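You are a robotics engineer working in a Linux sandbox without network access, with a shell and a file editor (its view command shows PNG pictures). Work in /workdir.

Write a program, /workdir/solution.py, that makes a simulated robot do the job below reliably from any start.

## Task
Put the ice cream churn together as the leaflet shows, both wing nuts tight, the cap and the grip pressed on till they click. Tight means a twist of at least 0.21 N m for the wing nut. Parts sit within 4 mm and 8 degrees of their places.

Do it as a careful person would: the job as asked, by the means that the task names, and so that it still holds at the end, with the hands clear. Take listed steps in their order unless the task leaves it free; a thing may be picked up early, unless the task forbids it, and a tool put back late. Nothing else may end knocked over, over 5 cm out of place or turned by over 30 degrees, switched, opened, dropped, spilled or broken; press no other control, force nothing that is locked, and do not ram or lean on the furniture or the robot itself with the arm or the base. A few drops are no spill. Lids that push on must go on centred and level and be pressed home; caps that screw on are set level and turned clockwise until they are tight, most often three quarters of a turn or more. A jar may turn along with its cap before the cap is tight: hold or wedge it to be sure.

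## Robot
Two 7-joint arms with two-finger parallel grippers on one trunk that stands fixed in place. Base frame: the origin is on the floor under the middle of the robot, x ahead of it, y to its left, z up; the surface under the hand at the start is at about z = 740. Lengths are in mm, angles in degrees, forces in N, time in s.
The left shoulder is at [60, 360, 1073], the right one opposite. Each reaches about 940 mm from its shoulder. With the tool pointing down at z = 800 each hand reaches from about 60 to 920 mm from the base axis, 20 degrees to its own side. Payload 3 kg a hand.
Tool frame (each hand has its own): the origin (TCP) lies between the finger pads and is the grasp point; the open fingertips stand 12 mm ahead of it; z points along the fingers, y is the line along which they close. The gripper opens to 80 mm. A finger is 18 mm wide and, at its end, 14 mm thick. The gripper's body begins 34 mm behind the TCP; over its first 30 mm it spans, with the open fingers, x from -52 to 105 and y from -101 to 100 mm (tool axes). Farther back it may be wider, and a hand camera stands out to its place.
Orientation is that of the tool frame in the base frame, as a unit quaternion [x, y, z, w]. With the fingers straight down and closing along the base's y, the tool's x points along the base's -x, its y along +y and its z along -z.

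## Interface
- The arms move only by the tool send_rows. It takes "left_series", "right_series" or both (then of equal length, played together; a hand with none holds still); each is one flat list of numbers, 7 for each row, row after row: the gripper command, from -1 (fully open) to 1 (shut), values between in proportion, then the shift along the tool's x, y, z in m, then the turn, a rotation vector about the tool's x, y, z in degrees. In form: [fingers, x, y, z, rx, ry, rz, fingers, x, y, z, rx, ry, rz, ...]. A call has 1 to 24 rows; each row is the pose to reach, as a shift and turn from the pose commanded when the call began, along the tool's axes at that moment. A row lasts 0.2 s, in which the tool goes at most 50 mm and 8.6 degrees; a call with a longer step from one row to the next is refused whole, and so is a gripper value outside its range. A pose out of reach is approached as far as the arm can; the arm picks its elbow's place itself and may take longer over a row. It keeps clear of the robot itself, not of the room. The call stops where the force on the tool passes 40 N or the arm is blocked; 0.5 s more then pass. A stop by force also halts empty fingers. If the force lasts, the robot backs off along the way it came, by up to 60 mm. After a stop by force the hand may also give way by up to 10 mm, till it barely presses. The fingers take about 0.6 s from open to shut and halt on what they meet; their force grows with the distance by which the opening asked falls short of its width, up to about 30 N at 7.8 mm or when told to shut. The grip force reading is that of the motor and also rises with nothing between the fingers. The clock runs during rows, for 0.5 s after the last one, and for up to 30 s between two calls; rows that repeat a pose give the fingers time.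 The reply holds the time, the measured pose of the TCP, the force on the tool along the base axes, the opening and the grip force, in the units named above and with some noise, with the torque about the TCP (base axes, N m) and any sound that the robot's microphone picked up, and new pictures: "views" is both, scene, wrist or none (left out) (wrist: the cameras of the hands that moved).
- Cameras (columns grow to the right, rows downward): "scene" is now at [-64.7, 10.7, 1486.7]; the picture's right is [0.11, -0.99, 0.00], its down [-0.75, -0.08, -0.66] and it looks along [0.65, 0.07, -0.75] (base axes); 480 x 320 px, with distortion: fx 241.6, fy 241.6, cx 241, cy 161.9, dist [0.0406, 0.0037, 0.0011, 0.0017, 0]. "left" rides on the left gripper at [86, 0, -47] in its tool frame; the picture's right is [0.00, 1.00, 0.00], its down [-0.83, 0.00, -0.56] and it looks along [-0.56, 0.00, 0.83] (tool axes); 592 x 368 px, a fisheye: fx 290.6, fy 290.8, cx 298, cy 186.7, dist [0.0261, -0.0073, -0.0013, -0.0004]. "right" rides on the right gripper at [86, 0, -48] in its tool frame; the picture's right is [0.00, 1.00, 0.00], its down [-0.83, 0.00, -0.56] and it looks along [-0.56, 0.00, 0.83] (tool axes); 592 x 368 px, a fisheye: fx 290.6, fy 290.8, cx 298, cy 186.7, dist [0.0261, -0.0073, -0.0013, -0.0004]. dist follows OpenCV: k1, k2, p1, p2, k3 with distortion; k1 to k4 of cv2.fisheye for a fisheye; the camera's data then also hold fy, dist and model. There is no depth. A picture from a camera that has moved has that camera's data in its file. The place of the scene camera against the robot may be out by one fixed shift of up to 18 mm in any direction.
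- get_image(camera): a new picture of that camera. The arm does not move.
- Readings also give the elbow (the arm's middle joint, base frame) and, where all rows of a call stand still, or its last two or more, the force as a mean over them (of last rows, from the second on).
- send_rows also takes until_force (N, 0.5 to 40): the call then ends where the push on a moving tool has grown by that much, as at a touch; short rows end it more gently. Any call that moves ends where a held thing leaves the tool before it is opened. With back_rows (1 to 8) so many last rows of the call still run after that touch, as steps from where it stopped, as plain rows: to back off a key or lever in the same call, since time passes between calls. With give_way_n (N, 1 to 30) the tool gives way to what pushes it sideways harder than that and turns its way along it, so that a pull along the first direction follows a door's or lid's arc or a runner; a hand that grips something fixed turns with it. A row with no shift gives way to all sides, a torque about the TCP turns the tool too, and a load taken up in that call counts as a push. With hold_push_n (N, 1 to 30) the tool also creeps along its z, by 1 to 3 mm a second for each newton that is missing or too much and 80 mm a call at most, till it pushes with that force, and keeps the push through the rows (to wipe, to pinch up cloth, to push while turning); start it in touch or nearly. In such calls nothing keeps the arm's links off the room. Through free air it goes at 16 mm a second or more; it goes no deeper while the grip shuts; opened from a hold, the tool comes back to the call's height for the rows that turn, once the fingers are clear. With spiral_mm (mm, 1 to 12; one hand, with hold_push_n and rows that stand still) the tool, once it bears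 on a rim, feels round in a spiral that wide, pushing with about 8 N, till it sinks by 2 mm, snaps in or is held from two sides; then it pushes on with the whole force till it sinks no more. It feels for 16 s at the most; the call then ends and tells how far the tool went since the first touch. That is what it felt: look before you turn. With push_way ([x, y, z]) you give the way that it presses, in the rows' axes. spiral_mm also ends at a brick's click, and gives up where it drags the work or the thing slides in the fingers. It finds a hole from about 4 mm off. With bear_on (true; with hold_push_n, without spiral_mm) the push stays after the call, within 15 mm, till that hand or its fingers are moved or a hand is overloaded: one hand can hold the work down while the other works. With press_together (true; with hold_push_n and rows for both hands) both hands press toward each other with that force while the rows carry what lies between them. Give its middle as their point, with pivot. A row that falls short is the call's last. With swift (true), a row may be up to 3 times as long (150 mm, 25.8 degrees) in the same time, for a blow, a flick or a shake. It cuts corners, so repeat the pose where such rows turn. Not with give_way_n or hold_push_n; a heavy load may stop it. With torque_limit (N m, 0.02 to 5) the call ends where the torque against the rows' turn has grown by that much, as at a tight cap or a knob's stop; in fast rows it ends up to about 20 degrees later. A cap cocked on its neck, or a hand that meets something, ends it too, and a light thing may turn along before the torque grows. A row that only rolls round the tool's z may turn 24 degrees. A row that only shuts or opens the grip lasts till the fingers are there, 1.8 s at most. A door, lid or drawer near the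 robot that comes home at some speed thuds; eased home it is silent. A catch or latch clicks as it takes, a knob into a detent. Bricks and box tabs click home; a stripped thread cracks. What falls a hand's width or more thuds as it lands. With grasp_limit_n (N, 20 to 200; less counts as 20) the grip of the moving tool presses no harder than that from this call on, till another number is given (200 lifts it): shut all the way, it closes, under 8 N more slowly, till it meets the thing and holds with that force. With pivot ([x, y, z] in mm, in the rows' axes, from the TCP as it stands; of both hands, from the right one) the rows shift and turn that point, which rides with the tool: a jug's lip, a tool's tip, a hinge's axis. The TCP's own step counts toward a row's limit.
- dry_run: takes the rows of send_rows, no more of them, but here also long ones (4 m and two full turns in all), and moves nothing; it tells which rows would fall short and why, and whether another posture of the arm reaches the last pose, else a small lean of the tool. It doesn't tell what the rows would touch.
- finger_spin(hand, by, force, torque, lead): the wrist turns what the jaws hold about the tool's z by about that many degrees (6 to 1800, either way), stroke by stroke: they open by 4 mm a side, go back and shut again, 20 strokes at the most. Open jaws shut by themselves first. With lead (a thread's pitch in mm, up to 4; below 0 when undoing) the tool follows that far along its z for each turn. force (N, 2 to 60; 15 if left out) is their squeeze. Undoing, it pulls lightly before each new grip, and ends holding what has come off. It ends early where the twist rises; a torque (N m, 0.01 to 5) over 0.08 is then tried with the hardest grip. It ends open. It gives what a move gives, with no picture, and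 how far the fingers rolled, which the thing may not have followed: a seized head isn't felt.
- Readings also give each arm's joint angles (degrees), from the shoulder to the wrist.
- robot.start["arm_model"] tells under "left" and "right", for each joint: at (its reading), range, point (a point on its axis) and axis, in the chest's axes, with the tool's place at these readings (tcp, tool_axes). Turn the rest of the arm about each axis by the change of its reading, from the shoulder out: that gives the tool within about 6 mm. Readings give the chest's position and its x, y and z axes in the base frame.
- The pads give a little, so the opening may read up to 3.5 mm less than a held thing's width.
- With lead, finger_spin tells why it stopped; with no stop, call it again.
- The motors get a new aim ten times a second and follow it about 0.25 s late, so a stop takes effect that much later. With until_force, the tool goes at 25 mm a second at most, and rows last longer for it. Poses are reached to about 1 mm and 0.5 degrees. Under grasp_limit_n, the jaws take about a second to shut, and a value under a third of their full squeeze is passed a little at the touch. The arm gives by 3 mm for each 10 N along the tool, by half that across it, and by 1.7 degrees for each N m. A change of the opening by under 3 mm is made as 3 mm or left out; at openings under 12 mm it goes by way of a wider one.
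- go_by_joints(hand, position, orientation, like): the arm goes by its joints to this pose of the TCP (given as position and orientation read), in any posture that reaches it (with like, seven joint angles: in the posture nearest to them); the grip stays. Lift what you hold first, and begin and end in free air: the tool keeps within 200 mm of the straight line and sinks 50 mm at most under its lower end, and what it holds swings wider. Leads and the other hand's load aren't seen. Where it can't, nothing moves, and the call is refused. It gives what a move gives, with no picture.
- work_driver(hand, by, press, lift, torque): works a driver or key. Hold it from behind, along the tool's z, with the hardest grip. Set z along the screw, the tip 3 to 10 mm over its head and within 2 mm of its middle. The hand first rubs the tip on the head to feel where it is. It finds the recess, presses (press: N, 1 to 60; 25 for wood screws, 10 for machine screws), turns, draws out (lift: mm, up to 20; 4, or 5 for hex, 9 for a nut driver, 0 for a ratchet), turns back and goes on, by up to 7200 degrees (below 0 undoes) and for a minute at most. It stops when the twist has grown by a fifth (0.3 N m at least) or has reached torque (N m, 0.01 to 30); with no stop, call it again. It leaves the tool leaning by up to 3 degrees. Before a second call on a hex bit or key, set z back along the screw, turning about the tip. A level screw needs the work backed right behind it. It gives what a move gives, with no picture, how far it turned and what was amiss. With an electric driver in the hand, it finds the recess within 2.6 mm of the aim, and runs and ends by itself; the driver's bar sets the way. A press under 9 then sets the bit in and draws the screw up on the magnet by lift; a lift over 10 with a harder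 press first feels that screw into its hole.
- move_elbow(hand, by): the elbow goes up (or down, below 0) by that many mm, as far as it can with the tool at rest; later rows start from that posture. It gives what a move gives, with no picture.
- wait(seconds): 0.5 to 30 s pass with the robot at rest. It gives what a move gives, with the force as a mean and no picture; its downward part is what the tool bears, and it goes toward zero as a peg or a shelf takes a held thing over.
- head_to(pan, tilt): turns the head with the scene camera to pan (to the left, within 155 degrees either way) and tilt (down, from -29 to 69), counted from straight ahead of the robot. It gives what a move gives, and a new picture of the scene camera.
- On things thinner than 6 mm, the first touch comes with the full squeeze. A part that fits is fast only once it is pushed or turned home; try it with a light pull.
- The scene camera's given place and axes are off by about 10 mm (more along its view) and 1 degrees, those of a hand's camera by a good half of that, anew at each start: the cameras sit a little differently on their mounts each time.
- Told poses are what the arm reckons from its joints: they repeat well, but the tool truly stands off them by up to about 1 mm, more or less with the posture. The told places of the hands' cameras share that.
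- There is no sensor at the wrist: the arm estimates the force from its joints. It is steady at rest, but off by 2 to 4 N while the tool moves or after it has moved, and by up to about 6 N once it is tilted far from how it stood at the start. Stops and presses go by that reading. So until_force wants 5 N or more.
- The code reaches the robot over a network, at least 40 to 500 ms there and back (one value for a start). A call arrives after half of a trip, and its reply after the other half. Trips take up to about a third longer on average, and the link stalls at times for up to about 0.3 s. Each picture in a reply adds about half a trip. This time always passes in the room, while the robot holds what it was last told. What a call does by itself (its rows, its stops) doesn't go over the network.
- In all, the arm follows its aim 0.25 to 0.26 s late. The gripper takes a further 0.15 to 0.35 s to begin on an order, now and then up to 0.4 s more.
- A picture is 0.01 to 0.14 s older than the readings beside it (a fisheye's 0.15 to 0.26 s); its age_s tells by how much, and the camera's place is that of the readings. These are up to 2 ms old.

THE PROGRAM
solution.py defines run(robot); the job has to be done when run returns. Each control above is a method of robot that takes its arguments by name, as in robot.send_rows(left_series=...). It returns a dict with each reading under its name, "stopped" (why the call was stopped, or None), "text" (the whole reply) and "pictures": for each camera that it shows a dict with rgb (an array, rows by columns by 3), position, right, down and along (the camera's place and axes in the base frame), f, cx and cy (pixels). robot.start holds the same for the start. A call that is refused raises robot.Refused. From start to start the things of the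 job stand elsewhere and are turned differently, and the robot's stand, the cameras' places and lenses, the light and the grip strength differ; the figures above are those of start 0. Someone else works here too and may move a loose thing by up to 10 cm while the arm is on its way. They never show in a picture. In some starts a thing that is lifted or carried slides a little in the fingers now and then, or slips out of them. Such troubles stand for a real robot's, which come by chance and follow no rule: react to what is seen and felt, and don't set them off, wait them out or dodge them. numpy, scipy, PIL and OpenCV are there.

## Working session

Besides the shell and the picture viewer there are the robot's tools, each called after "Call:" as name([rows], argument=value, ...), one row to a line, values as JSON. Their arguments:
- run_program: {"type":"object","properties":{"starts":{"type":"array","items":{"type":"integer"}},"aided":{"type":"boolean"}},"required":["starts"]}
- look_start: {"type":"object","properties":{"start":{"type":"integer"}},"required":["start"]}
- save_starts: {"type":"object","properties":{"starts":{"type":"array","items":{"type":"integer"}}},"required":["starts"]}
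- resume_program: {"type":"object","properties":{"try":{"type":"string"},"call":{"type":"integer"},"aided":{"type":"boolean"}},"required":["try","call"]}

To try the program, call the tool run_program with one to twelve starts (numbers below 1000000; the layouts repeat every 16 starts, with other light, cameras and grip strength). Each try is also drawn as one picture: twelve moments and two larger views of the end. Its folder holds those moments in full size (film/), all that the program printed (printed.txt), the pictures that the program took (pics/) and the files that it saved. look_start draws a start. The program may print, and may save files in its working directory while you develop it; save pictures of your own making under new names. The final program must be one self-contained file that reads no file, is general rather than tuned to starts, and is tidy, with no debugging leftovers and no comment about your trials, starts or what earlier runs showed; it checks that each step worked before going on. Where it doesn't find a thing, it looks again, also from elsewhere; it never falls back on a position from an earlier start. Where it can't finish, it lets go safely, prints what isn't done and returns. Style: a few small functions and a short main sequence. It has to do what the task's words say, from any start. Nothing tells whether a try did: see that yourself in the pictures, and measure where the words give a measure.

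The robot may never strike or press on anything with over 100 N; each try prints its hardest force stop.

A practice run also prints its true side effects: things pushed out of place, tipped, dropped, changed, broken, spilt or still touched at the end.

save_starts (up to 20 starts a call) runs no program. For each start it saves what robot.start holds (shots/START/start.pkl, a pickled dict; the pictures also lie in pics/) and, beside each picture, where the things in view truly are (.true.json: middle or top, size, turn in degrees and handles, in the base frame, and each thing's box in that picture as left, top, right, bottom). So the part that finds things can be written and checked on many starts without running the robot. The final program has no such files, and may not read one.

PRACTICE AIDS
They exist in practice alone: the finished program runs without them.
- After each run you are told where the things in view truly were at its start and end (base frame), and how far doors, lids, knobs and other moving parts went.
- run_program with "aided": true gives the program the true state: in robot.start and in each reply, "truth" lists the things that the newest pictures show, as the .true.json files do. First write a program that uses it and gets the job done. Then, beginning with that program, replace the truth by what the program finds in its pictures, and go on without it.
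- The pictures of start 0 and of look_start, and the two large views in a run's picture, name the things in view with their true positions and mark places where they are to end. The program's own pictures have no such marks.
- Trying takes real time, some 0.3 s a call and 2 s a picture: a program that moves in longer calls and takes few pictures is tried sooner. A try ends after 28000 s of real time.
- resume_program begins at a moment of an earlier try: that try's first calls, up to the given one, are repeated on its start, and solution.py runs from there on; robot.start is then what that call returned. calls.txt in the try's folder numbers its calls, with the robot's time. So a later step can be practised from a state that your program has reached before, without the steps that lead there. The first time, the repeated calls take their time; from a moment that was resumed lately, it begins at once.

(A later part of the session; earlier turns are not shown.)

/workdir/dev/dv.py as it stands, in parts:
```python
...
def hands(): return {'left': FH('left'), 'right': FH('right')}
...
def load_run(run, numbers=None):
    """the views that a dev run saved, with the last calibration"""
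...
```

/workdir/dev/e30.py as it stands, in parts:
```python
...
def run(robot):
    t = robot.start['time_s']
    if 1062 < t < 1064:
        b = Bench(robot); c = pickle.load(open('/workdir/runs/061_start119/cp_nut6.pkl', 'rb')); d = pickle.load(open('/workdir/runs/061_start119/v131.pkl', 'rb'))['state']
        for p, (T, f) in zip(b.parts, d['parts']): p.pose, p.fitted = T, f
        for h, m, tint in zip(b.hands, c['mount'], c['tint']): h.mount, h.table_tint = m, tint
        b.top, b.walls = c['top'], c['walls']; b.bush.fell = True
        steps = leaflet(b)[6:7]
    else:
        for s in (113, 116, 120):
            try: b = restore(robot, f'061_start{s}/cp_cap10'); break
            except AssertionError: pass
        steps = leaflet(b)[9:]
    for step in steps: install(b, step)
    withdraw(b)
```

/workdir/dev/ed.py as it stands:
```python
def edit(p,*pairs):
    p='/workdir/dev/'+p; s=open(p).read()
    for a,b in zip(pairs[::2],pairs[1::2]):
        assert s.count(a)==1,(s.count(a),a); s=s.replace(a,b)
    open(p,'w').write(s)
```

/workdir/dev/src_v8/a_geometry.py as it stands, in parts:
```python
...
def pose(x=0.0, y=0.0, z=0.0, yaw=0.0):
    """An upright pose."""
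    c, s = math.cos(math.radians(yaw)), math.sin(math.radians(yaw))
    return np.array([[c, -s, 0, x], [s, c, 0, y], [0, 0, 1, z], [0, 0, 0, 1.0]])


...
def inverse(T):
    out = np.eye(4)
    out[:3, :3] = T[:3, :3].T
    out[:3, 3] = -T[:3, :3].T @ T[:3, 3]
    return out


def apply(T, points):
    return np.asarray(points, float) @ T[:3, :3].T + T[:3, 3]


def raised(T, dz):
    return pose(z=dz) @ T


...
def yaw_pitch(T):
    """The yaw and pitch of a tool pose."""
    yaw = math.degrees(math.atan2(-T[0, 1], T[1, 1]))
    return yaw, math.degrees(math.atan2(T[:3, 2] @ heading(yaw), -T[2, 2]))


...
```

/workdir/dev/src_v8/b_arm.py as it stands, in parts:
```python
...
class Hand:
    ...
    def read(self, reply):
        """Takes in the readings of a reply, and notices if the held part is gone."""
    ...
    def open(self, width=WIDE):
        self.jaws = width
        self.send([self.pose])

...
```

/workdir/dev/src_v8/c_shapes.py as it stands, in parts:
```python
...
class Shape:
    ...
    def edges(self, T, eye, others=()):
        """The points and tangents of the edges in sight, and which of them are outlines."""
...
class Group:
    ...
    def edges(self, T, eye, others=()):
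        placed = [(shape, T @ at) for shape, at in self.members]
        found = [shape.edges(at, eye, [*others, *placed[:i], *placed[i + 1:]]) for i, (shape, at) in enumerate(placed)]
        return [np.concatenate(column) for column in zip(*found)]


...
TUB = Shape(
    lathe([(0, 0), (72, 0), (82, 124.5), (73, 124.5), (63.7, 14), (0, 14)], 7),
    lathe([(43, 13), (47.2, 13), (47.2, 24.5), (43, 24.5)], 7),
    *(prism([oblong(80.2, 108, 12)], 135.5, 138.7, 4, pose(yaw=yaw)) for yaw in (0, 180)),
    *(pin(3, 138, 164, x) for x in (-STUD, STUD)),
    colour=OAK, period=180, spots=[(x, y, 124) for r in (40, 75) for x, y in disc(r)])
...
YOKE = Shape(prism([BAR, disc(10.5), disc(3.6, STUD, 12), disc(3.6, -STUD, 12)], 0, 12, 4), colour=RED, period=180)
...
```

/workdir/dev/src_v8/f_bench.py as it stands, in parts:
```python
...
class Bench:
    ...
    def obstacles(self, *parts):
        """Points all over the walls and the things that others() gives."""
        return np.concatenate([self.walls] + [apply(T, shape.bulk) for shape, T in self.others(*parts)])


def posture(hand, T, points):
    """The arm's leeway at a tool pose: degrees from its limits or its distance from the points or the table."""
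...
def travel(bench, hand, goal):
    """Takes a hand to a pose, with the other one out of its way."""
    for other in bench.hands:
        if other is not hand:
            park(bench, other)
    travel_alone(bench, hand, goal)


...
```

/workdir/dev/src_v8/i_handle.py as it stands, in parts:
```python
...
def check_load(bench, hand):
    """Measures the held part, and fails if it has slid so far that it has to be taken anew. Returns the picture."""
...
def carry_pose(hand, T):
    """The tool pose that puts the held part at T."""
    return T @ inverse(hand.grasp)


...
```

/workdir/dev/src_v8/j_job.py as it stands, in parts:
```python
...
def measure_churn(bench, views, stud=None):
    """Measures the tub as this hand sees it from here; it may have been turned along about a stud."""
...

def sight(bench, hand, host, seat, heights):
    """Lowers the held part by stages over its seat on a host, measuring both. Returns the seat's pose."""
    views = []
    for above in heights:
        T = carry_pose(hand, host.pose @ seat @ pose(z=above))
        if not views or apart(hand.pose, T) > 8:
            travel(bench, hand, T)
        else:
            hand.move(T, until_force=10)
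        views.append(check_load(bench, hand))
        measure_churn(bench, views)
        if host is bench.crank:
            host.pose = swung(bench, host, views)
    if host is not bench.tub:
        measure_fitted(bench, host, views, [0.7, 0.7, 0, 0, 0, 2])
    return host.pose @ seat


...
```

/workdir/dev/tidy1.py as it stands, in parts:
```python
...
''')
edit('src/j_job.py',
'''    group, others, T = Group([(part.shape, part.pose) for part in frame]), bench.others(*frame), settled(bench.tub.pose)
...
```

Call:
run_program(starts=[123,124,125,126,127,128,129,130,131,132,133,134])

```text
start 123: the program ran to its end; ended at 1877 s after 806 calls; force stops 0; side effects: none; picture: runs/066_start123/film.png
truly, at the start (base frame, mm): churn tub middle [500.0, 122.0, 822.0], turned -4.0 degrees; cream can middle [585.0, 359.0, 792.0], turned -135.0 degrees; churn dasher middle [426.0, 281.0, 824.0], turned 160.0 degrees; can lid middle [419.0, 423.0, 752.0], turned -153.0 degrees; churn yoke middle [454.0, -241.0, 746.0], turned -142.0 degrees; bearing bush middle [513.0, -13.0, 750.0], turned -162.0 degrees; churn crank middle [672.0, -113.0, 759.0], turned 71.0 degrees; wing nut middle [604.0, -287.0, 746.0], turned 78.0 degrees; wing nut middle [680.0, 106.0, 746.0], turned 53.0 degrees; shaft cap middle [695.0, -41.0, 748.0], turned 49.0 degrees; crank grip middle [595.0, -97.0, 752.0], turned 167.0 degrees
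truly, at the end (base frame, mm): churn tub middle [497.0, 125.0, 822.0], turned -6.0 degrees; cream can middle [496.0, 126.0, 806.0], turned -166.0 degrees; can lid middle [496.0, 126.0, 865.0], turned 142.0 degrees; churn yoke middle [497.0, 125.0, 886.0], turned -6.0 degrees; bearing bush middle [496.0, 125.0, 890.0], turned -131.0 degrees; churn crank middle [524.0, 123.0, 918.0], turned -6.0 degrees; wing nut middle [402.0, 135.0, 902.0], turned 152.0 degrees; wing nut middle [591.0, 116.0, 902.0], turned 35.0 degrees; shaft cap middle [496.0, 126.0, 927.0], turned 72.0 degrees; crank grip middle [554.0, 120.0, 927.0], turned -136.0 degrees

start 124: the program ran to its end; ended at 1030 s after 440 calls; force stops 0; side effects: none; picture: runs/066_start124/film.png
truly, at the start (base frame, mm): churn tub middle [671.0, 53.0, 822.0], turned -92.0 degrees; cream can middle [718.0, 271.0, 792.0], turned -116.0 degrees; churn dasher middle [714.0, 408.0, 824.0], turned 169.0 degrees; can lid middle [472.0, 338.0, 752.0], turned 79.0 degrees; churn yoke middle [817.0, -258.0, 746.0], turned -147.0 degrees; bearing bush middle [573.0, 245.0, 750.0], turned 95.0 degrees; churn crank middle [451.0, -120.0, 759.0], turned -13.0 degrees; wing nut middle [421.0, -49.0, 746.0], turned 9.0 degrees; wing nut middle [711.0, -107.0, 746.0], turned -39.0 degrees; shaft cap middle [594.0, -322.0, 748.0], turned -60.0 degrees; crank grip middle [545.0, -129.0, 752.0], turned 8.0 degrees
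truly, at the end (base frame, mm): churn tub middle [663.0, 7.0, 822.0], turned -43.0 degrees; cream can middle [664.0, 7.0, 806.0], turned -70.0 degrees; churn dasher middle [664.0, 7.0, 842.0], turned 142.0 degrees; can lid middle [664.0, 7.0, 865.0], turned 126.0 degrees; churn yoke middle [665.0, 10.0, 883.0], turned -24.0 degrees; bearing bush middle [573.0, 245.0, 750.0], turned 95.0 degrees; churn crank middle [451.0, -120.0, 759.0], turned -13.0 degrees; wing nut middle [764.0, -25.0, 896.0], turned 132.0 degrees; wing nut middle [711.0, -107.0, 746.0], turned -39.0 degrees; shaft cap middle [594.0, -322.0, 748.0], turned -60.0 degrees; crank grip middle [545.0, -129.0, 752.0], turned 8.0 degrees
Stopped: the churn is not where it was. Not done: wing nut, wing nut, bush, crank, cap, grip

start 125: the program ran to its end; ended at 1370 s after 711 calls; force stops 0; side effects: none; picture: runs/066_start125/film.png
truly, at the start (base frame, mm): churn tub middle [456.0, -152.0, 822.0], turned -99.0 degrees; cream can middle [630.0, -49.0, 792.0], turned -176.0 degrees; churn dasher middle [700.0, 299.0, 824.0], turned -126.0 degrees; can lid middle [456.0, 299.0, 752.0], turned 108.0 degrees; churn yoke middle [482.0, -420.0, 746.0], turned 176.0 degrees; bearing bush middle [431.0, 108.0, 750.0], turned 36.0 degrees; churn crank middle [737.0, -330.0, 759.0], turned 100.0 degrees; wing nut middle [753.0, 19.0, 746.0], turned -146.0 degrees; wing nut middle [556.0, -347.0, 746.0], turned -97.0 degrees; shaft cap middle [617.0, -247.0, 748.0], turned -72.0 degrees; crank grip middle [703.0, -461.0, 752.0], turned 161.0 degrees
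truly, at the end (base frame, mm): churn tub middle [475.0, -153.0, 822.0], turned -124.0 degrees; cream can middle [477.0, -152.0, 806.0], turned 115.0 degrees; can lid middle [476.0, -153.0, 865.0], turned 47.0 degrees; churn yoke middle [475.0, -153.0, 886.0], turned -124.0 degrees; bearing bush middle [475.0, -153.0, 890.0], turned 3.0 degrees; churn crank middle [460.0, -175.0, 919.0], turned -125.0 degrees; wing nut middle [422.0, -232.0, 902.0], turned -94.0 degrees; wing nut middle [528.0, -74.0, 902.0], turned 95.0 degrees; shaft cap middle [476.0, -152.0, 927.0], turned -42.0 degrees; crank grip middle [442.0, -200.0, 927.0], turned 115.0 degrees

start 126: the program ran to its end; ended at 1337 s after 691 calls; force stops 0; side effects: none; picture: runs/066_start126/film.png
truly, at the start (base frame, mm): churn tub middle [441.0, 109.0, 822.0], turned -167.0 degrees; cream can middle [645.0, 164.0, 792.0], turned -133.0 degrees; churn dasher middle [677.0, 379.0, 824.0], turned 95.0 degrees; can lid middle [553.0, 323.0, 752.0], turned 11.0 degrees; churn yoke middle [620.0, -377.0, 746.0], turned -4.0 degrees; bearing bush middle [655.0, 273.0, 750.0], turned -118.0 degrees; churn crank middle [621.0, -230.0, 759.0], turned -40.0 degrees; wing nut middle [597.0, -80.0, 746.0], turned -166.0 degrees; wing nut middle [764.0, 144.0, 746.0], turned -139.0 degrees; shaft cap middle [690.0, -134.0, 748.0], turned 171.0 degrees; crank grip middle [520.0, -208.0, 752.0], turned 158.0 degrees; rock salt packet middle [950.0, -420.0, 825.0], turned -99.0 degrees
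truly, at the end (base frame, mm): churn tub middle [434.0, 121.0, 822.0], turned 159.0 degrees; cream can middle [434.0, 121.0, 806.0], turned 179.0 degrees; churn dasher middle [435.0, 122.0, 842.0], turned -25.0 degrees; can lid middle [435.0, 122.0, 865.0], turned -69.0 degrees; churn yoke middle [434.0, 122.0, 886.0], turned -21.0 degrees; bearing bush middle [434.0, 122.0, 890.0], turned -133.0 degrees; churn crank middle [409.0, 133.0, 919.0], turned 158.0 degrees; wing nut middle [523.0, 87.0, 902.0], turned -166.0 degrees; wing nut middle [346.0, 156.0, 902.0], turned -91.0 degrees; shaft cap middle [435.0, 122.0, 927.0], turned -152.0 degrees; crank grip middle [381.0, 144.0, 927.0], turned -21.0 degrees

start 127: the program ran to its end; ended at 1247 s after 661 calls; force stops 0; side effects: none; picture: runs/066_start127/film.png
truly, at the start (base frame, mm): churn tub middle [621.0, 194.0, 822.0], turned -4.0 degrees; cream can middle [842.0, 360.0, 792.0], turned 92.0 degrees; churn dasher middle [877.0, 497.0, 824.0], turned 132.0 degrees; can lid middle [547.0, 382.0, 752.0], turned -169.0 degrees; churn yoke middle [436.0, 5.0, 746.0], turned -83.0 degrees; bearing bush middle [727.0, 322.0, 750.0], turned 165.0 degrees; churn crank middle [717.0, -146.0, 759.0], turned 130.0 degrees; wing nut middle [678.0, -254.0, 746.0], turned 133.0 degrees; wing nut middle [681.0, 25.0, 746.0], turned 40.0 degrees; shaft cap middle [586.0, 11.0, 748.0], turned 149.0 degrees; crank grip middle [682.0, -48.0, 752.0], turned 172.0 degrees
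truly, at the end (base frame, mm): churn tub middle [617.0, 194.0, 822.0], turned 0.0 degrees; cream can middle [617.0, 195.0, 806.0], turned 30.0 degrees; can lid middle [616.0, 195.0, 865.0], turned 165.0 degrees; churn yoke middle [617.0, 194.0, 886.0], turned 1.0 degrees; bearing bush middle [616.0, 194.0, 890.0], turned -106.0 degrees; churn crank middle [644.0, 195.0, 918.0], turned 0.0 degrees; wing nut middle [522.0, 193.0, 902.0], turned 39.0 degrees; wing nut middle [712.0, 195.0, 902.0], turned 41.0 degrees; shaft cap middle [616.0, 195.0, 927.0], turned 157.0 degrees; crank grip middle [675.0, 195.0, 927.0], turned 89.0 degrees

start 128: the program ran to its end; ended at 1842 s after 783 calls; force stops 0; side effects: none; picture: runs/066_start128/film.png
truly, at the start (base frame, mm): churn tub middle [581.0, 138.0, 822.0], turned -175.0 degrees; cream can middle [766.0, 237.0, 792.0], turned 77.0 degrees; churn dasher middle [804.0, 447.0, 824.0], turned 100.0 degrees; can lid middle [521.0, 292.0, 752.0], turned -179.0 degrees; churn yoke middle [448.0, -64.0, 746.0], turned 175.0 degrees; bearing bush middle [465.0, 409.0, 750.0], turned -143.0 degrees; churn crank middle [624.0, -41.0, 759.0], turned 174.0 degrees; wing nut middle [777.0, 139.0, 746.0], turned -74.0 degrees; wing nut middle [475.0, -147.0, 746.0], turned 52.0 degrees; shaft cap middle [664.0, -198.0, 748.0], turned 162.0 degrees; crank grip middle [757.0, -4.0, 752.0], turned -120.0 degrees
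truly, at the end (base frame, mm): churn tub middle [581.0, 141.0, 822.0], turned 174.0 degrees; cream can middle [583.0, 141.0, 806.0], turned 36.0 degrees; can lid middle [582.0, 141.0, 865.0], turned 176.0 degrees; churn yoke middle [581.0, 141.0, 886.0], turned 174.0 degrees; bearing bush middle [581.0, 141.0, 890.0], turned 177.0 degrees; churn crank middle [554.0, 144.0, 919.0], turned 174.0 degrees; wing nut middle [487.0, 151.0, 902.0], turned -139.0 degrees; wing nut middle [676.0, 130.0, 902.0], turned -156.0 degrees; shaft cap middle [582.0, 141.0, 927.0], turned -176.0 degrees; crank grip middle [524.0, 147.0, 927.0], turned -146.0 degrees

start 129: the program ran to its end; ended at 1467 s after 680 calls; force stops 0; side effects: none; picture: runs/066_start129/film.png
truly, at the start (base frame, mm): churn tub middle [626.0, 102.0, 822.0], turned -90.0 degrees; cream can middle [689.0, 321.0, 792.0], turned -168.0 degrees; churn dasher middle [775.0, 468.0, 824.0], turned -63.0 degrees; can lid middle [525.0, 304.0, 752.0], turned 95.0 degrees; churn yoke middle [502.0, -129.0, 746.0], turned -45.0 degrees; bearing bush middle [475.0, 156.0, 750.0], turned -13.0 degrees; churn crank middle [614.0, -287.0, 759.0], turned -11.0 degrees; wing nut middle [766.0, -139.0, 746.0], turned 83.0 degrees; wing nut middle [715.0, -74.0, 746.0], turned 106.0 degrees; shaft cap middle [727.0, -225.0, 748.0], turned -30.0 degrees; crank grip middle [870.0, -275.0, 752.0], turned 155.0 degrees; leaflet middle [904.0, 175.0, 873.0], turned -86.0 degrees
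truly, at the end (base frame, mm): churn tub middle [635.0, 96.0, 822.0], turned -108.0 degrees; cream can middle [635.0, 96.0, 806.0], turned 175.0 degrees; can lid middle [636.0, 96.0, 865.0], turned 107.0 degrees; churn yoke middle [635.0, 96.0, 886.0], turned -107.0 degrees; bearing bush middle [636.0, 96.0, 890.0], turned -33.0 degrees; churn crank middle [628.0, 70.0, 918.0], turned -108.0 degrees; wing nut middle [607.0, 5.0, 902.0], turned -125.0 degrees; wing nut middle [664.0, 186.0, 902.0], turned -156.0 degrees; shaft cap middle [636.0, 97.0, 927.0], turned 18.0 degrees; crank grip middle [618.0, 41.0, 927.0], turned -154.0 degrees

start 130: the program ran to its end; ended at 1363 s after 658 calls; force stops 0; side effects: none; picture: runs/066_start130/film.png
truly, at the start (base frame, mm): churn tub middle [521.0, 21.0, 822.0], turned -177.0 degrees; cream can middle [735.0, 110.0, 792.0], turned 38.0 degrees; churn dasher middle [760.0, 243.0, 824.0], turned -149.0 degrees; can lid middle [558.0, 226.0, 752.0], turned 131.0 degrees; churn yoke middle [650.0, -248.0, 746.0], turned -85.0 degrees; bearing bush middle [730.0, 350.0, 750.0], turned 133.0 degrees; churn crank middle [772.0, -141.0, 759.0], turned -21.0 degrees; wing nut middle [470.0, -187.0, 746.0], turned -46.0 degrees; wing nut middle [731.0, -209.0, 746.0], turned -126.0 degrees; shaft cap middle [763.0, -29.0, 748.0], turned -14.0 degrees; crank grip middle [579.0, -239.0, 752.0], turned 157.0 degrees
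truly, at the end (base frame, mm): churn tub middle [523.0, 21.0, 822.0], turned 177.0 degrees; cream can middle [524.0, 22.0, 806.0], turned 3.0 degrees; churn dasher middle [524.0, 21.0, 842.0], turned 176.0 degrees; can lid middle [524.0, 21.0, 865.0], turned 131.0 degrees; churn yoke middle [523.0, 21.0, 886.0], turned 177.0 degrees; bearing bush middle [523.0, 21.0, 890.0], turned 63.0 degrees; churn crank middle [496.0, 24.0, 919.0], turned 175.0 degrees; wing nut middle [428.0, 25.0, 902.0], turned -176.0 degrees; wing nut middle [618.0, 16.0, 902.0], turned -60.0 degrees; shaft cap middle [524.0, 21.0, 927.0], turned 99.0 degrees; crank grip middle [466.0, 26.0, 927.0], turned -33.0 degrees

start 131: the program ran to its end; ended at 1473 s after 721 calls; force stops 0; side effects: none; picture: runs/066_start131/film.png
truly, at the start (base frame, mm): churn tub middle [715.0, 212.0, 822.0], turned -85.0 degrees; cream can middle [914.0, 255.0, 792.0], turned 168.0 degrees; churn dasher middle [795.0, 524.0, 824.0], turned -131.0 degrees; can lid middle [597.0, 453.0, 752.0], turned -2.0 degrees; churn yoke middle [571.0, -283.0, 746.0], turned -103.0 degrees; bearing bush middle [807.0, 385.0, 750.0], turned 95.0 degrees; churn crank middle [602.0, -90.0, 759.0], turned -58.0 degrees; wing nut middle [871.0, 73.0, 746.0], turned -127.0 degrees; wing nut middle [591.0, 96.0, 746.0], turned 73.0 degrees; shaft cap middle [877.0, -294.0, 748.0], turned 47.0 degrees; crank grip middle [705.0, -204.0, 752.0], turned 143.0 degrees
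truly, at the end (base frame, mm): churn tub middle [721.0, 291.0, 822.0], turned -87.0 degrees; cream can middle [722.0, 292.0, 806.0], turned -62.0 degrees; can lid middle [722.0, 292.0, 865.0], turned -29.0 degrees; churn yoke middle [721.0, 291.0, 886.0], turned -88.0 degrees; bearing bush middle [722.0, 291.0, 890.0], turned 127.0 degrees; churn crank middle [723.0, 263.0, 918.0], turned -88.0 degrees; wing nut middle [717.0, 386.0, 902.0], turned 39.0 degrees; wing nut middle [726.0, 196.0, 902.0], turned -167.0 degrees; shaft cap middle [722.0, 291.0, 927.0], turned 168.0 degrees; crank grip middle [724.0, 232.0, 926.0], turned 125.0 degrees

start 132: the program ran to its end; ended at 1365 s after 696 calls; force stops 0; side effects: none; picture: runs/066_start132/film.png
truly, at the start (base frame, mm): churn tub middle [560.0, 18.0, 822.0], turned -115.0 degrees; cream can middle [923.0, 301.0, 792.0], turned 103.0 degrees; churn dasher middle [805.0, 345.0, 824.0], turned 84.0 degrees; can lid middle [587.0, 355.0, 752.0], turned -158.0 degrees; churn yoke middle [554.0, -264.0, 746.0], turned 88.0 degrees; bearing bush middle [708.0, 205.0, 750.0], turned 32.0 degrees; churn crank middle [746.0, 110.0, 759.0], turned 113.0 degrees; wing nut middle [771.0, -367.0, 746.0], turned -66.0 degrees; wing nut middle [609.0, -365.0, 746.0], turned -89.0 degrees; shaft cap middle [672.0, -223.0, 748.0], turned -47.0 degrees; crank grip middle [849.0, -73.0, 752.0], turned -108.0 degrees
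truly, at the end (base frame, mm): churn tub middle [558.0, 34.0, 822.0], turned -128.0 degrees; cream can middle [559.0, 34.0, 806.0], turned -179.0 degrees; churn dasher middle [560.0, 35.0, 842.0], turned 51.0 degrees; can lid middle [560.0, 35.0, 865.0], turned 133.0 degrees; churn yoke middle [559.0, 34.0, 886.0], turned 52.0 degrees; bearing bush middle [559.0, 35.0, 890.0], turned -40.0 degrees; churn crank middle [542.0, 13.0, 919.0], turned -129.0 degrees; wing nut middle [500.0, -41.0, 902.0], turned -55.0 degrees; wing nut middle [616.0, 109.0, 902.0], turned 119.0 degrees; shaft cap middle [560.0, 35.0, 927.0], turned -21.0 degrees; crank grip middle [524.0, -11.0, 927.0], turned -21.0 degrees

start 133: the program ran to its end; ended at 1662 s after 653 calls; force stops 0; side effects: none; picture: runs/066_start133/film.png
truly, at the start (base frame, mm): churn tub middle [560.0, 68.0, 822.0], turned -88.0 degrees; cream can middle [748.0, 197.0, 792.0], turned -3.0 degrees; churn dasher middle [867.0, 331.0, 824.0], turned -150.0 degrees; can lid middle [490.0, 276.0, 752.0], turned 122.0 degrees; churn yoke middle [788.0, -437.0, 746.0], turned -12.0 degrees; bearing bush middle [787.0, -29.0, 750.0], turned 160.0 degrees; churn crank middle [761.0, -174.0, 759.0], turned 87.0 degrees; wing nut middle [704.0, 86.0, 746.0], turned 6.0 degrees; wing nut middle [544.0, -86.0, 746.0], turned 0.0 degrees; shaft cap middle [825.0, -256.0, 748.0], turned 11.0 degrees; crank grip middle [720.0, -274.0, 752.0], turned 37.0 degrees
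truly, at the end (base frame, mm): churn tub middle [560.0, 66.0, 822.0], turned -85.0 degrees; cream can middle [560.0, 64.0, 806.0], turned -15.0 degrees; churn dasher middle [561.0, 63.0, 842.0], turned -84.0 degrees; can lid middle [560.0, 64.0, 865.0], turned 98.0 degrees; churn yoke middle [564.0, 60.0, 886.0], turned 108.0 degrees; bearing bush middle [787.0, -29.0, 750.0], turned 160.0 degrees; churn crank middle [761.0, -174.0, 759.0], turned 87.0 degrees; wing nut middle [568.0, -29.0, 908.0], turned 64.0 degrees; wing nut middle [544.0, -86.0, 746.0], turned 0.0 degrees; shaft cap middle [825.0, -256.0, 748.0], turned 11.0 degrees; crank grip middle [720.0, -274.0, 752.0], turned 37.0 degrees
Stopped: the wing nut was not found. Not done: wing nut, wing nut, bush, crank, cap, grip

start 134: the program ran to its end; ended at 1399 s after 670 calls; force stops 0; side effects: none; picture: runs/066_start134/film.png
truly, at the start (base frame, mm): churn tub middle [624.0, -81.0, 822.0], turned -90.0 degrees; cream can middle [609.0, 250.0, 792.0], turned -107.0 degrees; churn dasher middle [840.0, 271.0, 824.0], turned -176.0 degrees; can lid middle [574.0, 378.0, 752.0], turned 38.0 degrees; churn yoke middle [426.0, -297.0, 746.0], turned -131.0 degrees; bearing bush middle [531.0, 140.0, 750.0], turned -84.0 degrees; churn crank middle [621.0, -243.0, 759.0], turned -152.0 degrees; wing nut middle [432.0, 98.0, 746.0], turned 45.0 degrees; wing nut middle [697.0, -267.0, 746.0], turned 63.0 degrees; shaft cap middle [503.0, 3.0, 748.0], turned 18.0 degrees; crank grip middle [732.0, -395.0, 752.0], turned 5.0 degrees
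truly, at the end (base frame, mm): churn tub middle [627.0, -81.0, 822.0], turned -95.0 degrees; cream can middle [627.0, -81.0, 806.0], turned -106.0 degrees; can lid middle [627.0, -81.0, 865.0], turned -29.0 degrees; churn yoke middle [627.0, -82.0, 886.0], turned -95.0 degrees; bearing bush middle [627.0, -81.0, 890.0], turned -152.0 degrees; churn crank middle [625.0, -109.0, 918.0], turned -94.0 degrees; wing nut middle [635.0, 13.0, 902.0], turned -178.0 degrees; wing nut middle [619.0, -176.0, 902.0], turned -2.0 degrees; shaft cap middle [627.0, -81.0, 927.0], turned -13.0 degrees; crank grip middle [623.0, -139.0, 927.0], turned 117.0 degrees
```

```bash
cd /workdir/runs; for s in 124 133; do ls 066_start$s/pics/*.png | wc -l; ls 066_start$s/film | tr '\n' ' '; echo; ls 066_start$s/pics | head -4; done; cat 066_start124/pics/$(ls 066_start124/pics | grep json | sed -n 40p)
```

```text
121
00_0s.png 01_42s.png 02_81s.png 03_125s.png 04_179s.png 05_229s.png 06_330s.png 07_414s.png 08_577s.png 09_817s.png 10_907s.png 11_1030s.png 
000_left.json
000_left.png
000_right.json
000_right.png
193
00_0s.png 01_43s.png 02_105s.png 03_156s.png 04_222s.png 05_350s.png 06_516s.png 07_855s.png 08_1002s.png 09_1172s.png 10_1443s.png 11_1662s.png 
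000_left.json
000_left.png
000_right.json
000_right.png
{"position": [443.3, 237.5, 901.4], "right": [-0.9675, 0.2526, 0.0056], "down": [0.185, 0.6932, 0.6965], "along": [0.172, 0.675, -0.7175], "f": 290.6, "cx": 298.0, "cy": 186.7, "fy": 290.8, "dist": [0.0261, -0.0073, -0.0013, -0.0004], "model": "fisheye", "age_s": 0.193}
```

View /workdir/runs/066_start124/film.png

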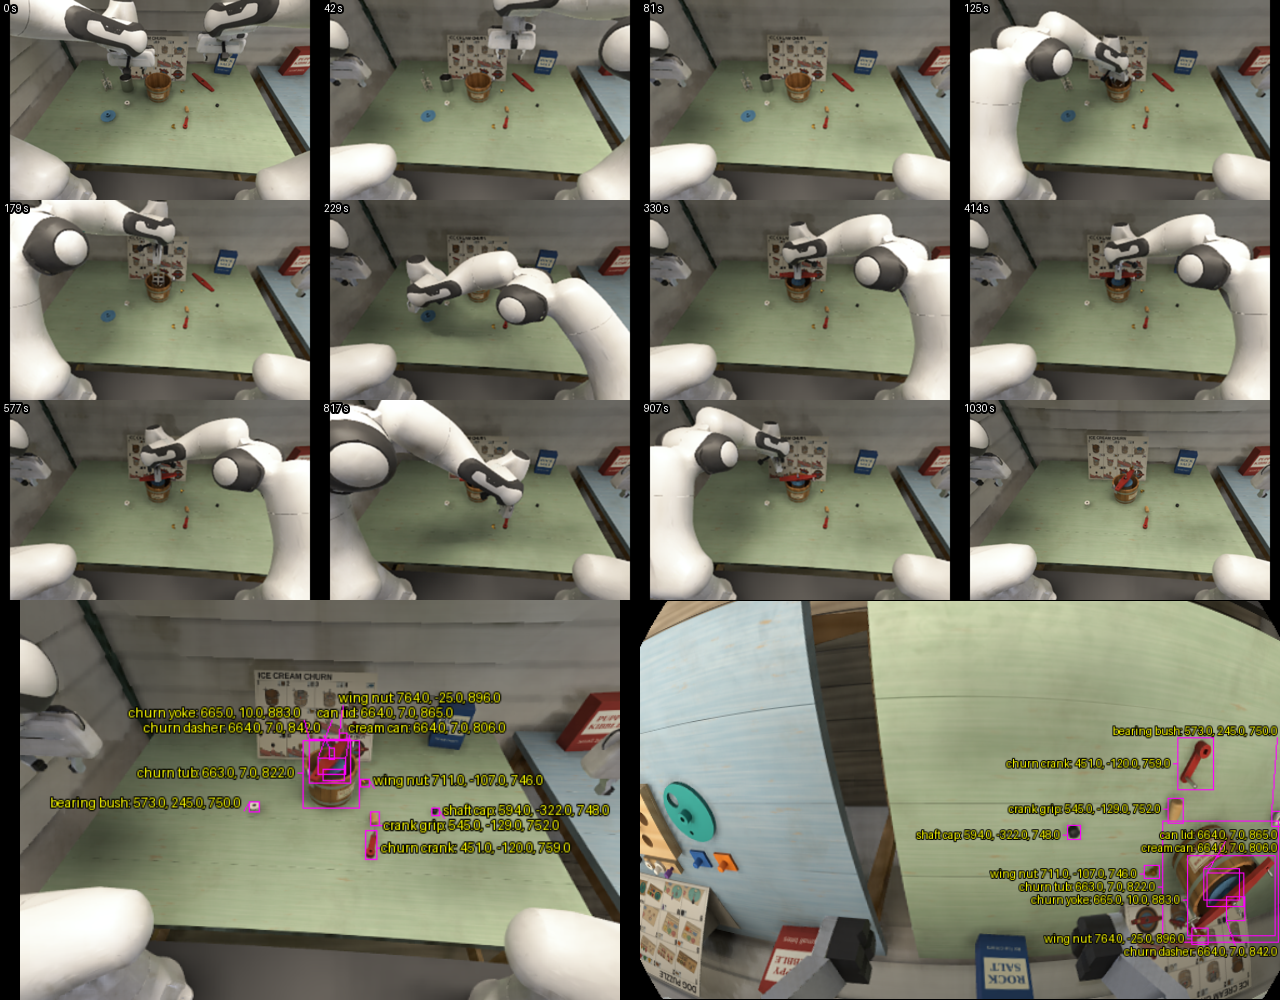

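View /workdir/runs/066_start133/film.png

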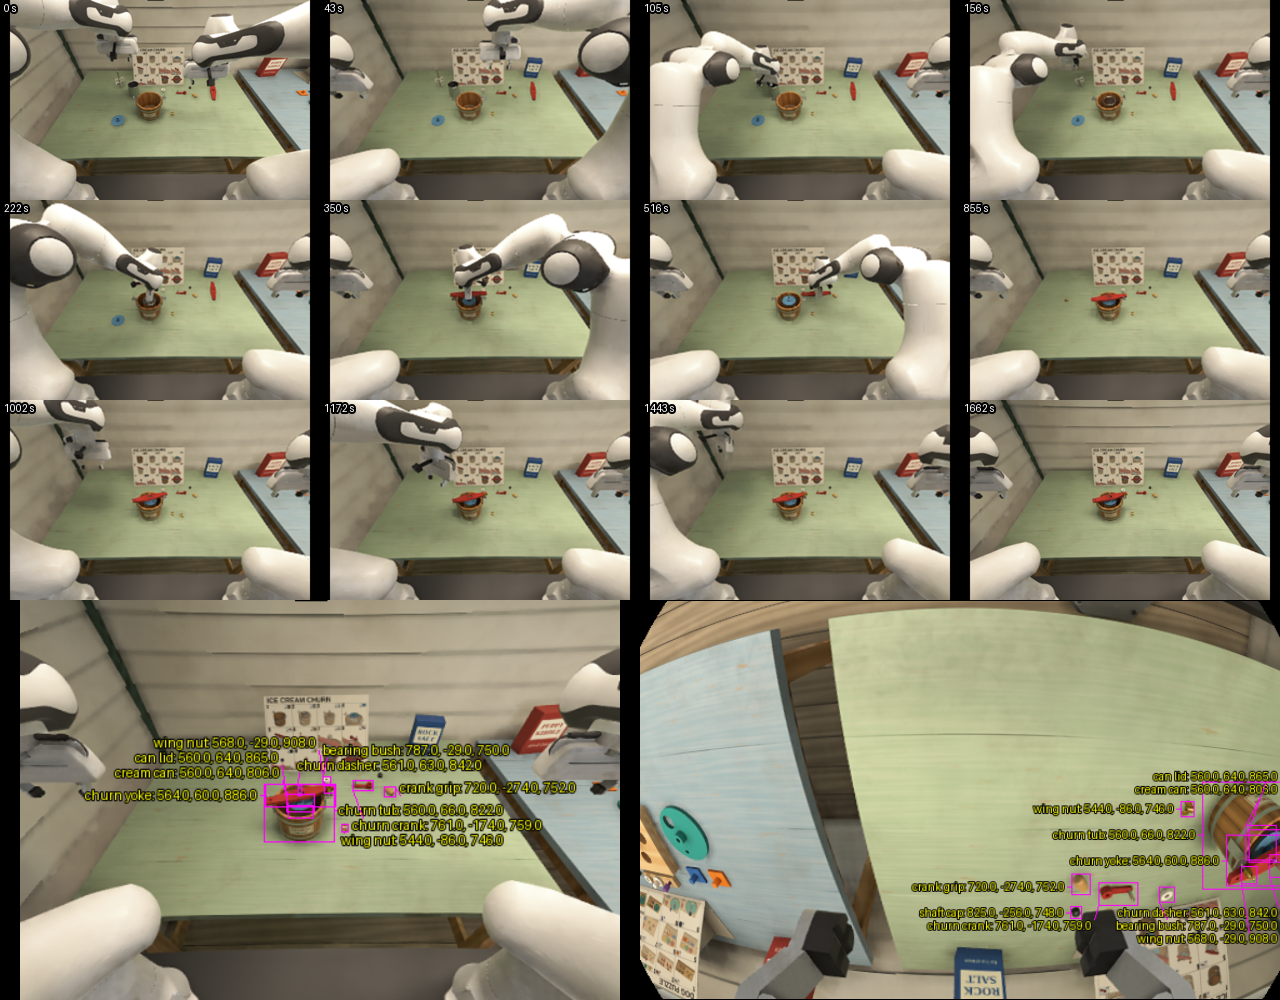

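```bash
cd /workdir/runs; python3 - <<'E'
from PIL import Image, ImageDraw
import glob, json
for s, lo, hi in ((124, 44, 92), (133, 48, 96)):
    fs = sorted(glob.glob(f'066_start{s}/pics/*.png'))[lo:hi]
    W = Image.new('RGB', (8 * 240, 6 * 150))
    for i, f in enumerate(fs):
        im = Image.open(f).convert('RGB').rotate(180).resize((240, 150)); j = json.load(open(f[:-3] + 'json'))
        ImageDraw.Draw(im).text((2, 2), f.split('/')[-1][:-4] + ' ' + str([round(v) for v in j['position']]), fill=(255, 255, 0)); W.paste(im, (i % 8 * 240, i // 8 * 150))
    W.save(f'/tmp/y{s}.png')
E
```

```text
(no output)
```

View /tmp/y124.png

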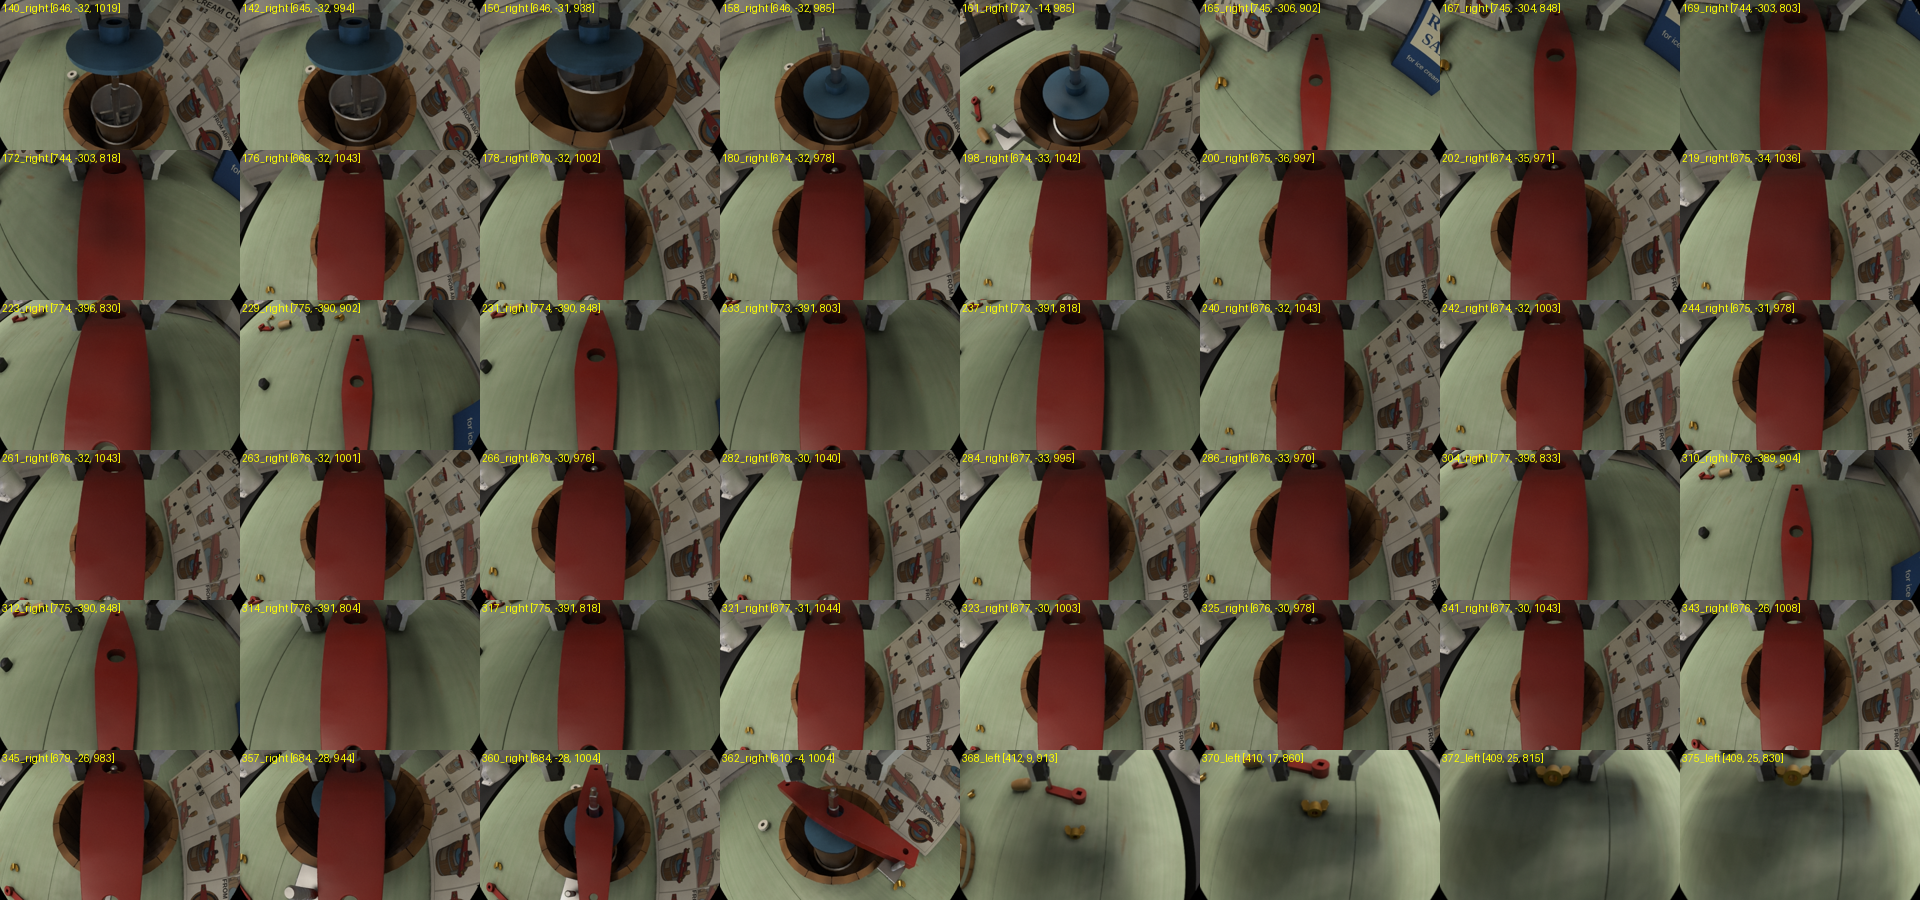

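View /tmp/y133.png

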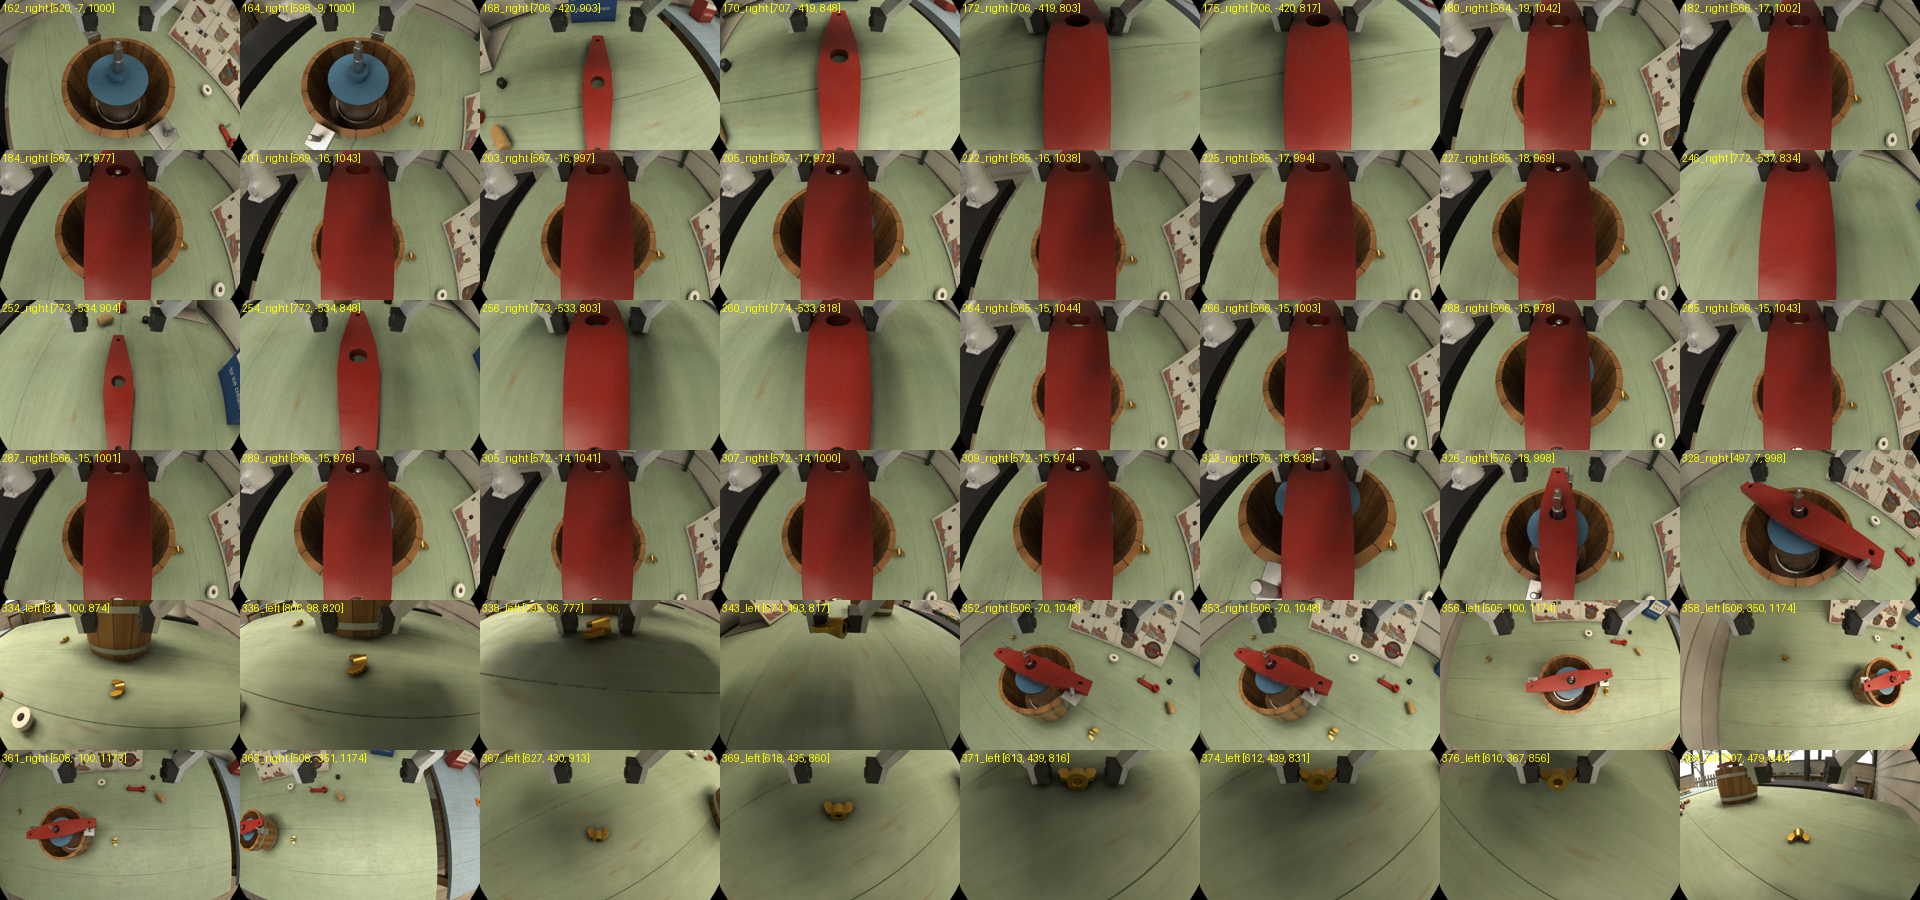

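```bash
cd /workdir/dev; python3 - <<'E'
from ed import edit
edit('src/j_job.py',
'''def sight(bench, hand, host, seat, heights):
    """Lowers the held part by stages over its seat on a host, measuring both. Returns the seat's pose."""
    views = []
''',
'''def look_at_studs(bench, hand, over):
    """Measures the tub from one side of a pose at which the held yoke would hide its studs. Returns the picture."""
    poses, points = [carry_pose(hand, over @ pose(y=y)) for y in (100, -100)], bench.obstacles()
    travel(bench, hand, max(poses, key=lambda T: min(posture(hand, T, points), 20) - T[0, 3] / 50))
    view = check_load(bench, hand)
    measure_churn(bench, [view])
    return view


def sight(bench, hand, host, seat, heights):
    """Lowers the held part by stages over its seat on a host, measuring both. Returns the seat's pose."""
    views = [look_at_studs(bench, hand, raised(host.pose @ seat, heights[0]))] if hand.load is bench.yoke else []
''')
E
python3 lint.py
cat > t_stud.py <<'E'
exec(open('dv.py').read())
import re
for s in (108, 117, 114, 115):
    L = open(f'/workdir/runs/061_start{s}/log.txt').read()
    n = int(re.findall(r'v(\d+) sight \w+ tub', L)[1 if 'x' else 0])
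    ks = [int(k) for k in re.findall(r'v(\d+) sight \w+ tub', L)]
    V, H, b = load_run(f'061_start{s}', {k - 2 for k in ks})
    v = next(v for v in V.values() if v.d['load'] == 2)
    tub, yoke = v.poses[0], v.poses[2]; h = b.hands[v.d['side'] == 'right']
    def count(shift):
        M = pose(*shift); v.cache.clear(); told, tool, load = v.told, v.tool, v.load
        v.told, v.tool, v.load = M @ told, M @ tool, [(YOKE, M @ yoke)]
        p = apply(inverse(tub), v.edges(TUB, tub)[0]); post = posture(h, v.tool, np.zeros((0, 3)))
        v.told, v.tool, v.load = told, tool, load
        return int(((p[:, 2] > 130) & (p[:, 0] > 0)).sum()), int(((p[:, 2] > 130) & (p[:, 0] < 0)).sum()), round(post)
    print(s, np.round(yaw_pitch(v.tool)), 'bracket edge points, posture:', [count(y * yoke[:3, 1]) for y in (0, 100, -100)])
E
python3 t_stud.py; python3 build.py; cd /tmp; python3 -c "import sys; sys.path.insert(0,'/workdir'); import solution; print('imports')"
```

```text
long fit 28
2103 lines []
108 [88.  0.] bracket edge points, posture: [(0, 0, 43), (84, 93, 45), (69, 97, 0)]
117 [92.  0.] bracket edge points, posture: [(60, 0, 44), (99, 98, 43), (99, 97, 39)]
114 [3. 0.] bracket edge points, posture: [(14, 0, 38), (106, 76, 43), (106, 98, 36)]
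115 [-85. -10.] bracket edge points, posture: [(48, 0, 51), (56, 107, 44), (20, 106, 23)]
imports
```

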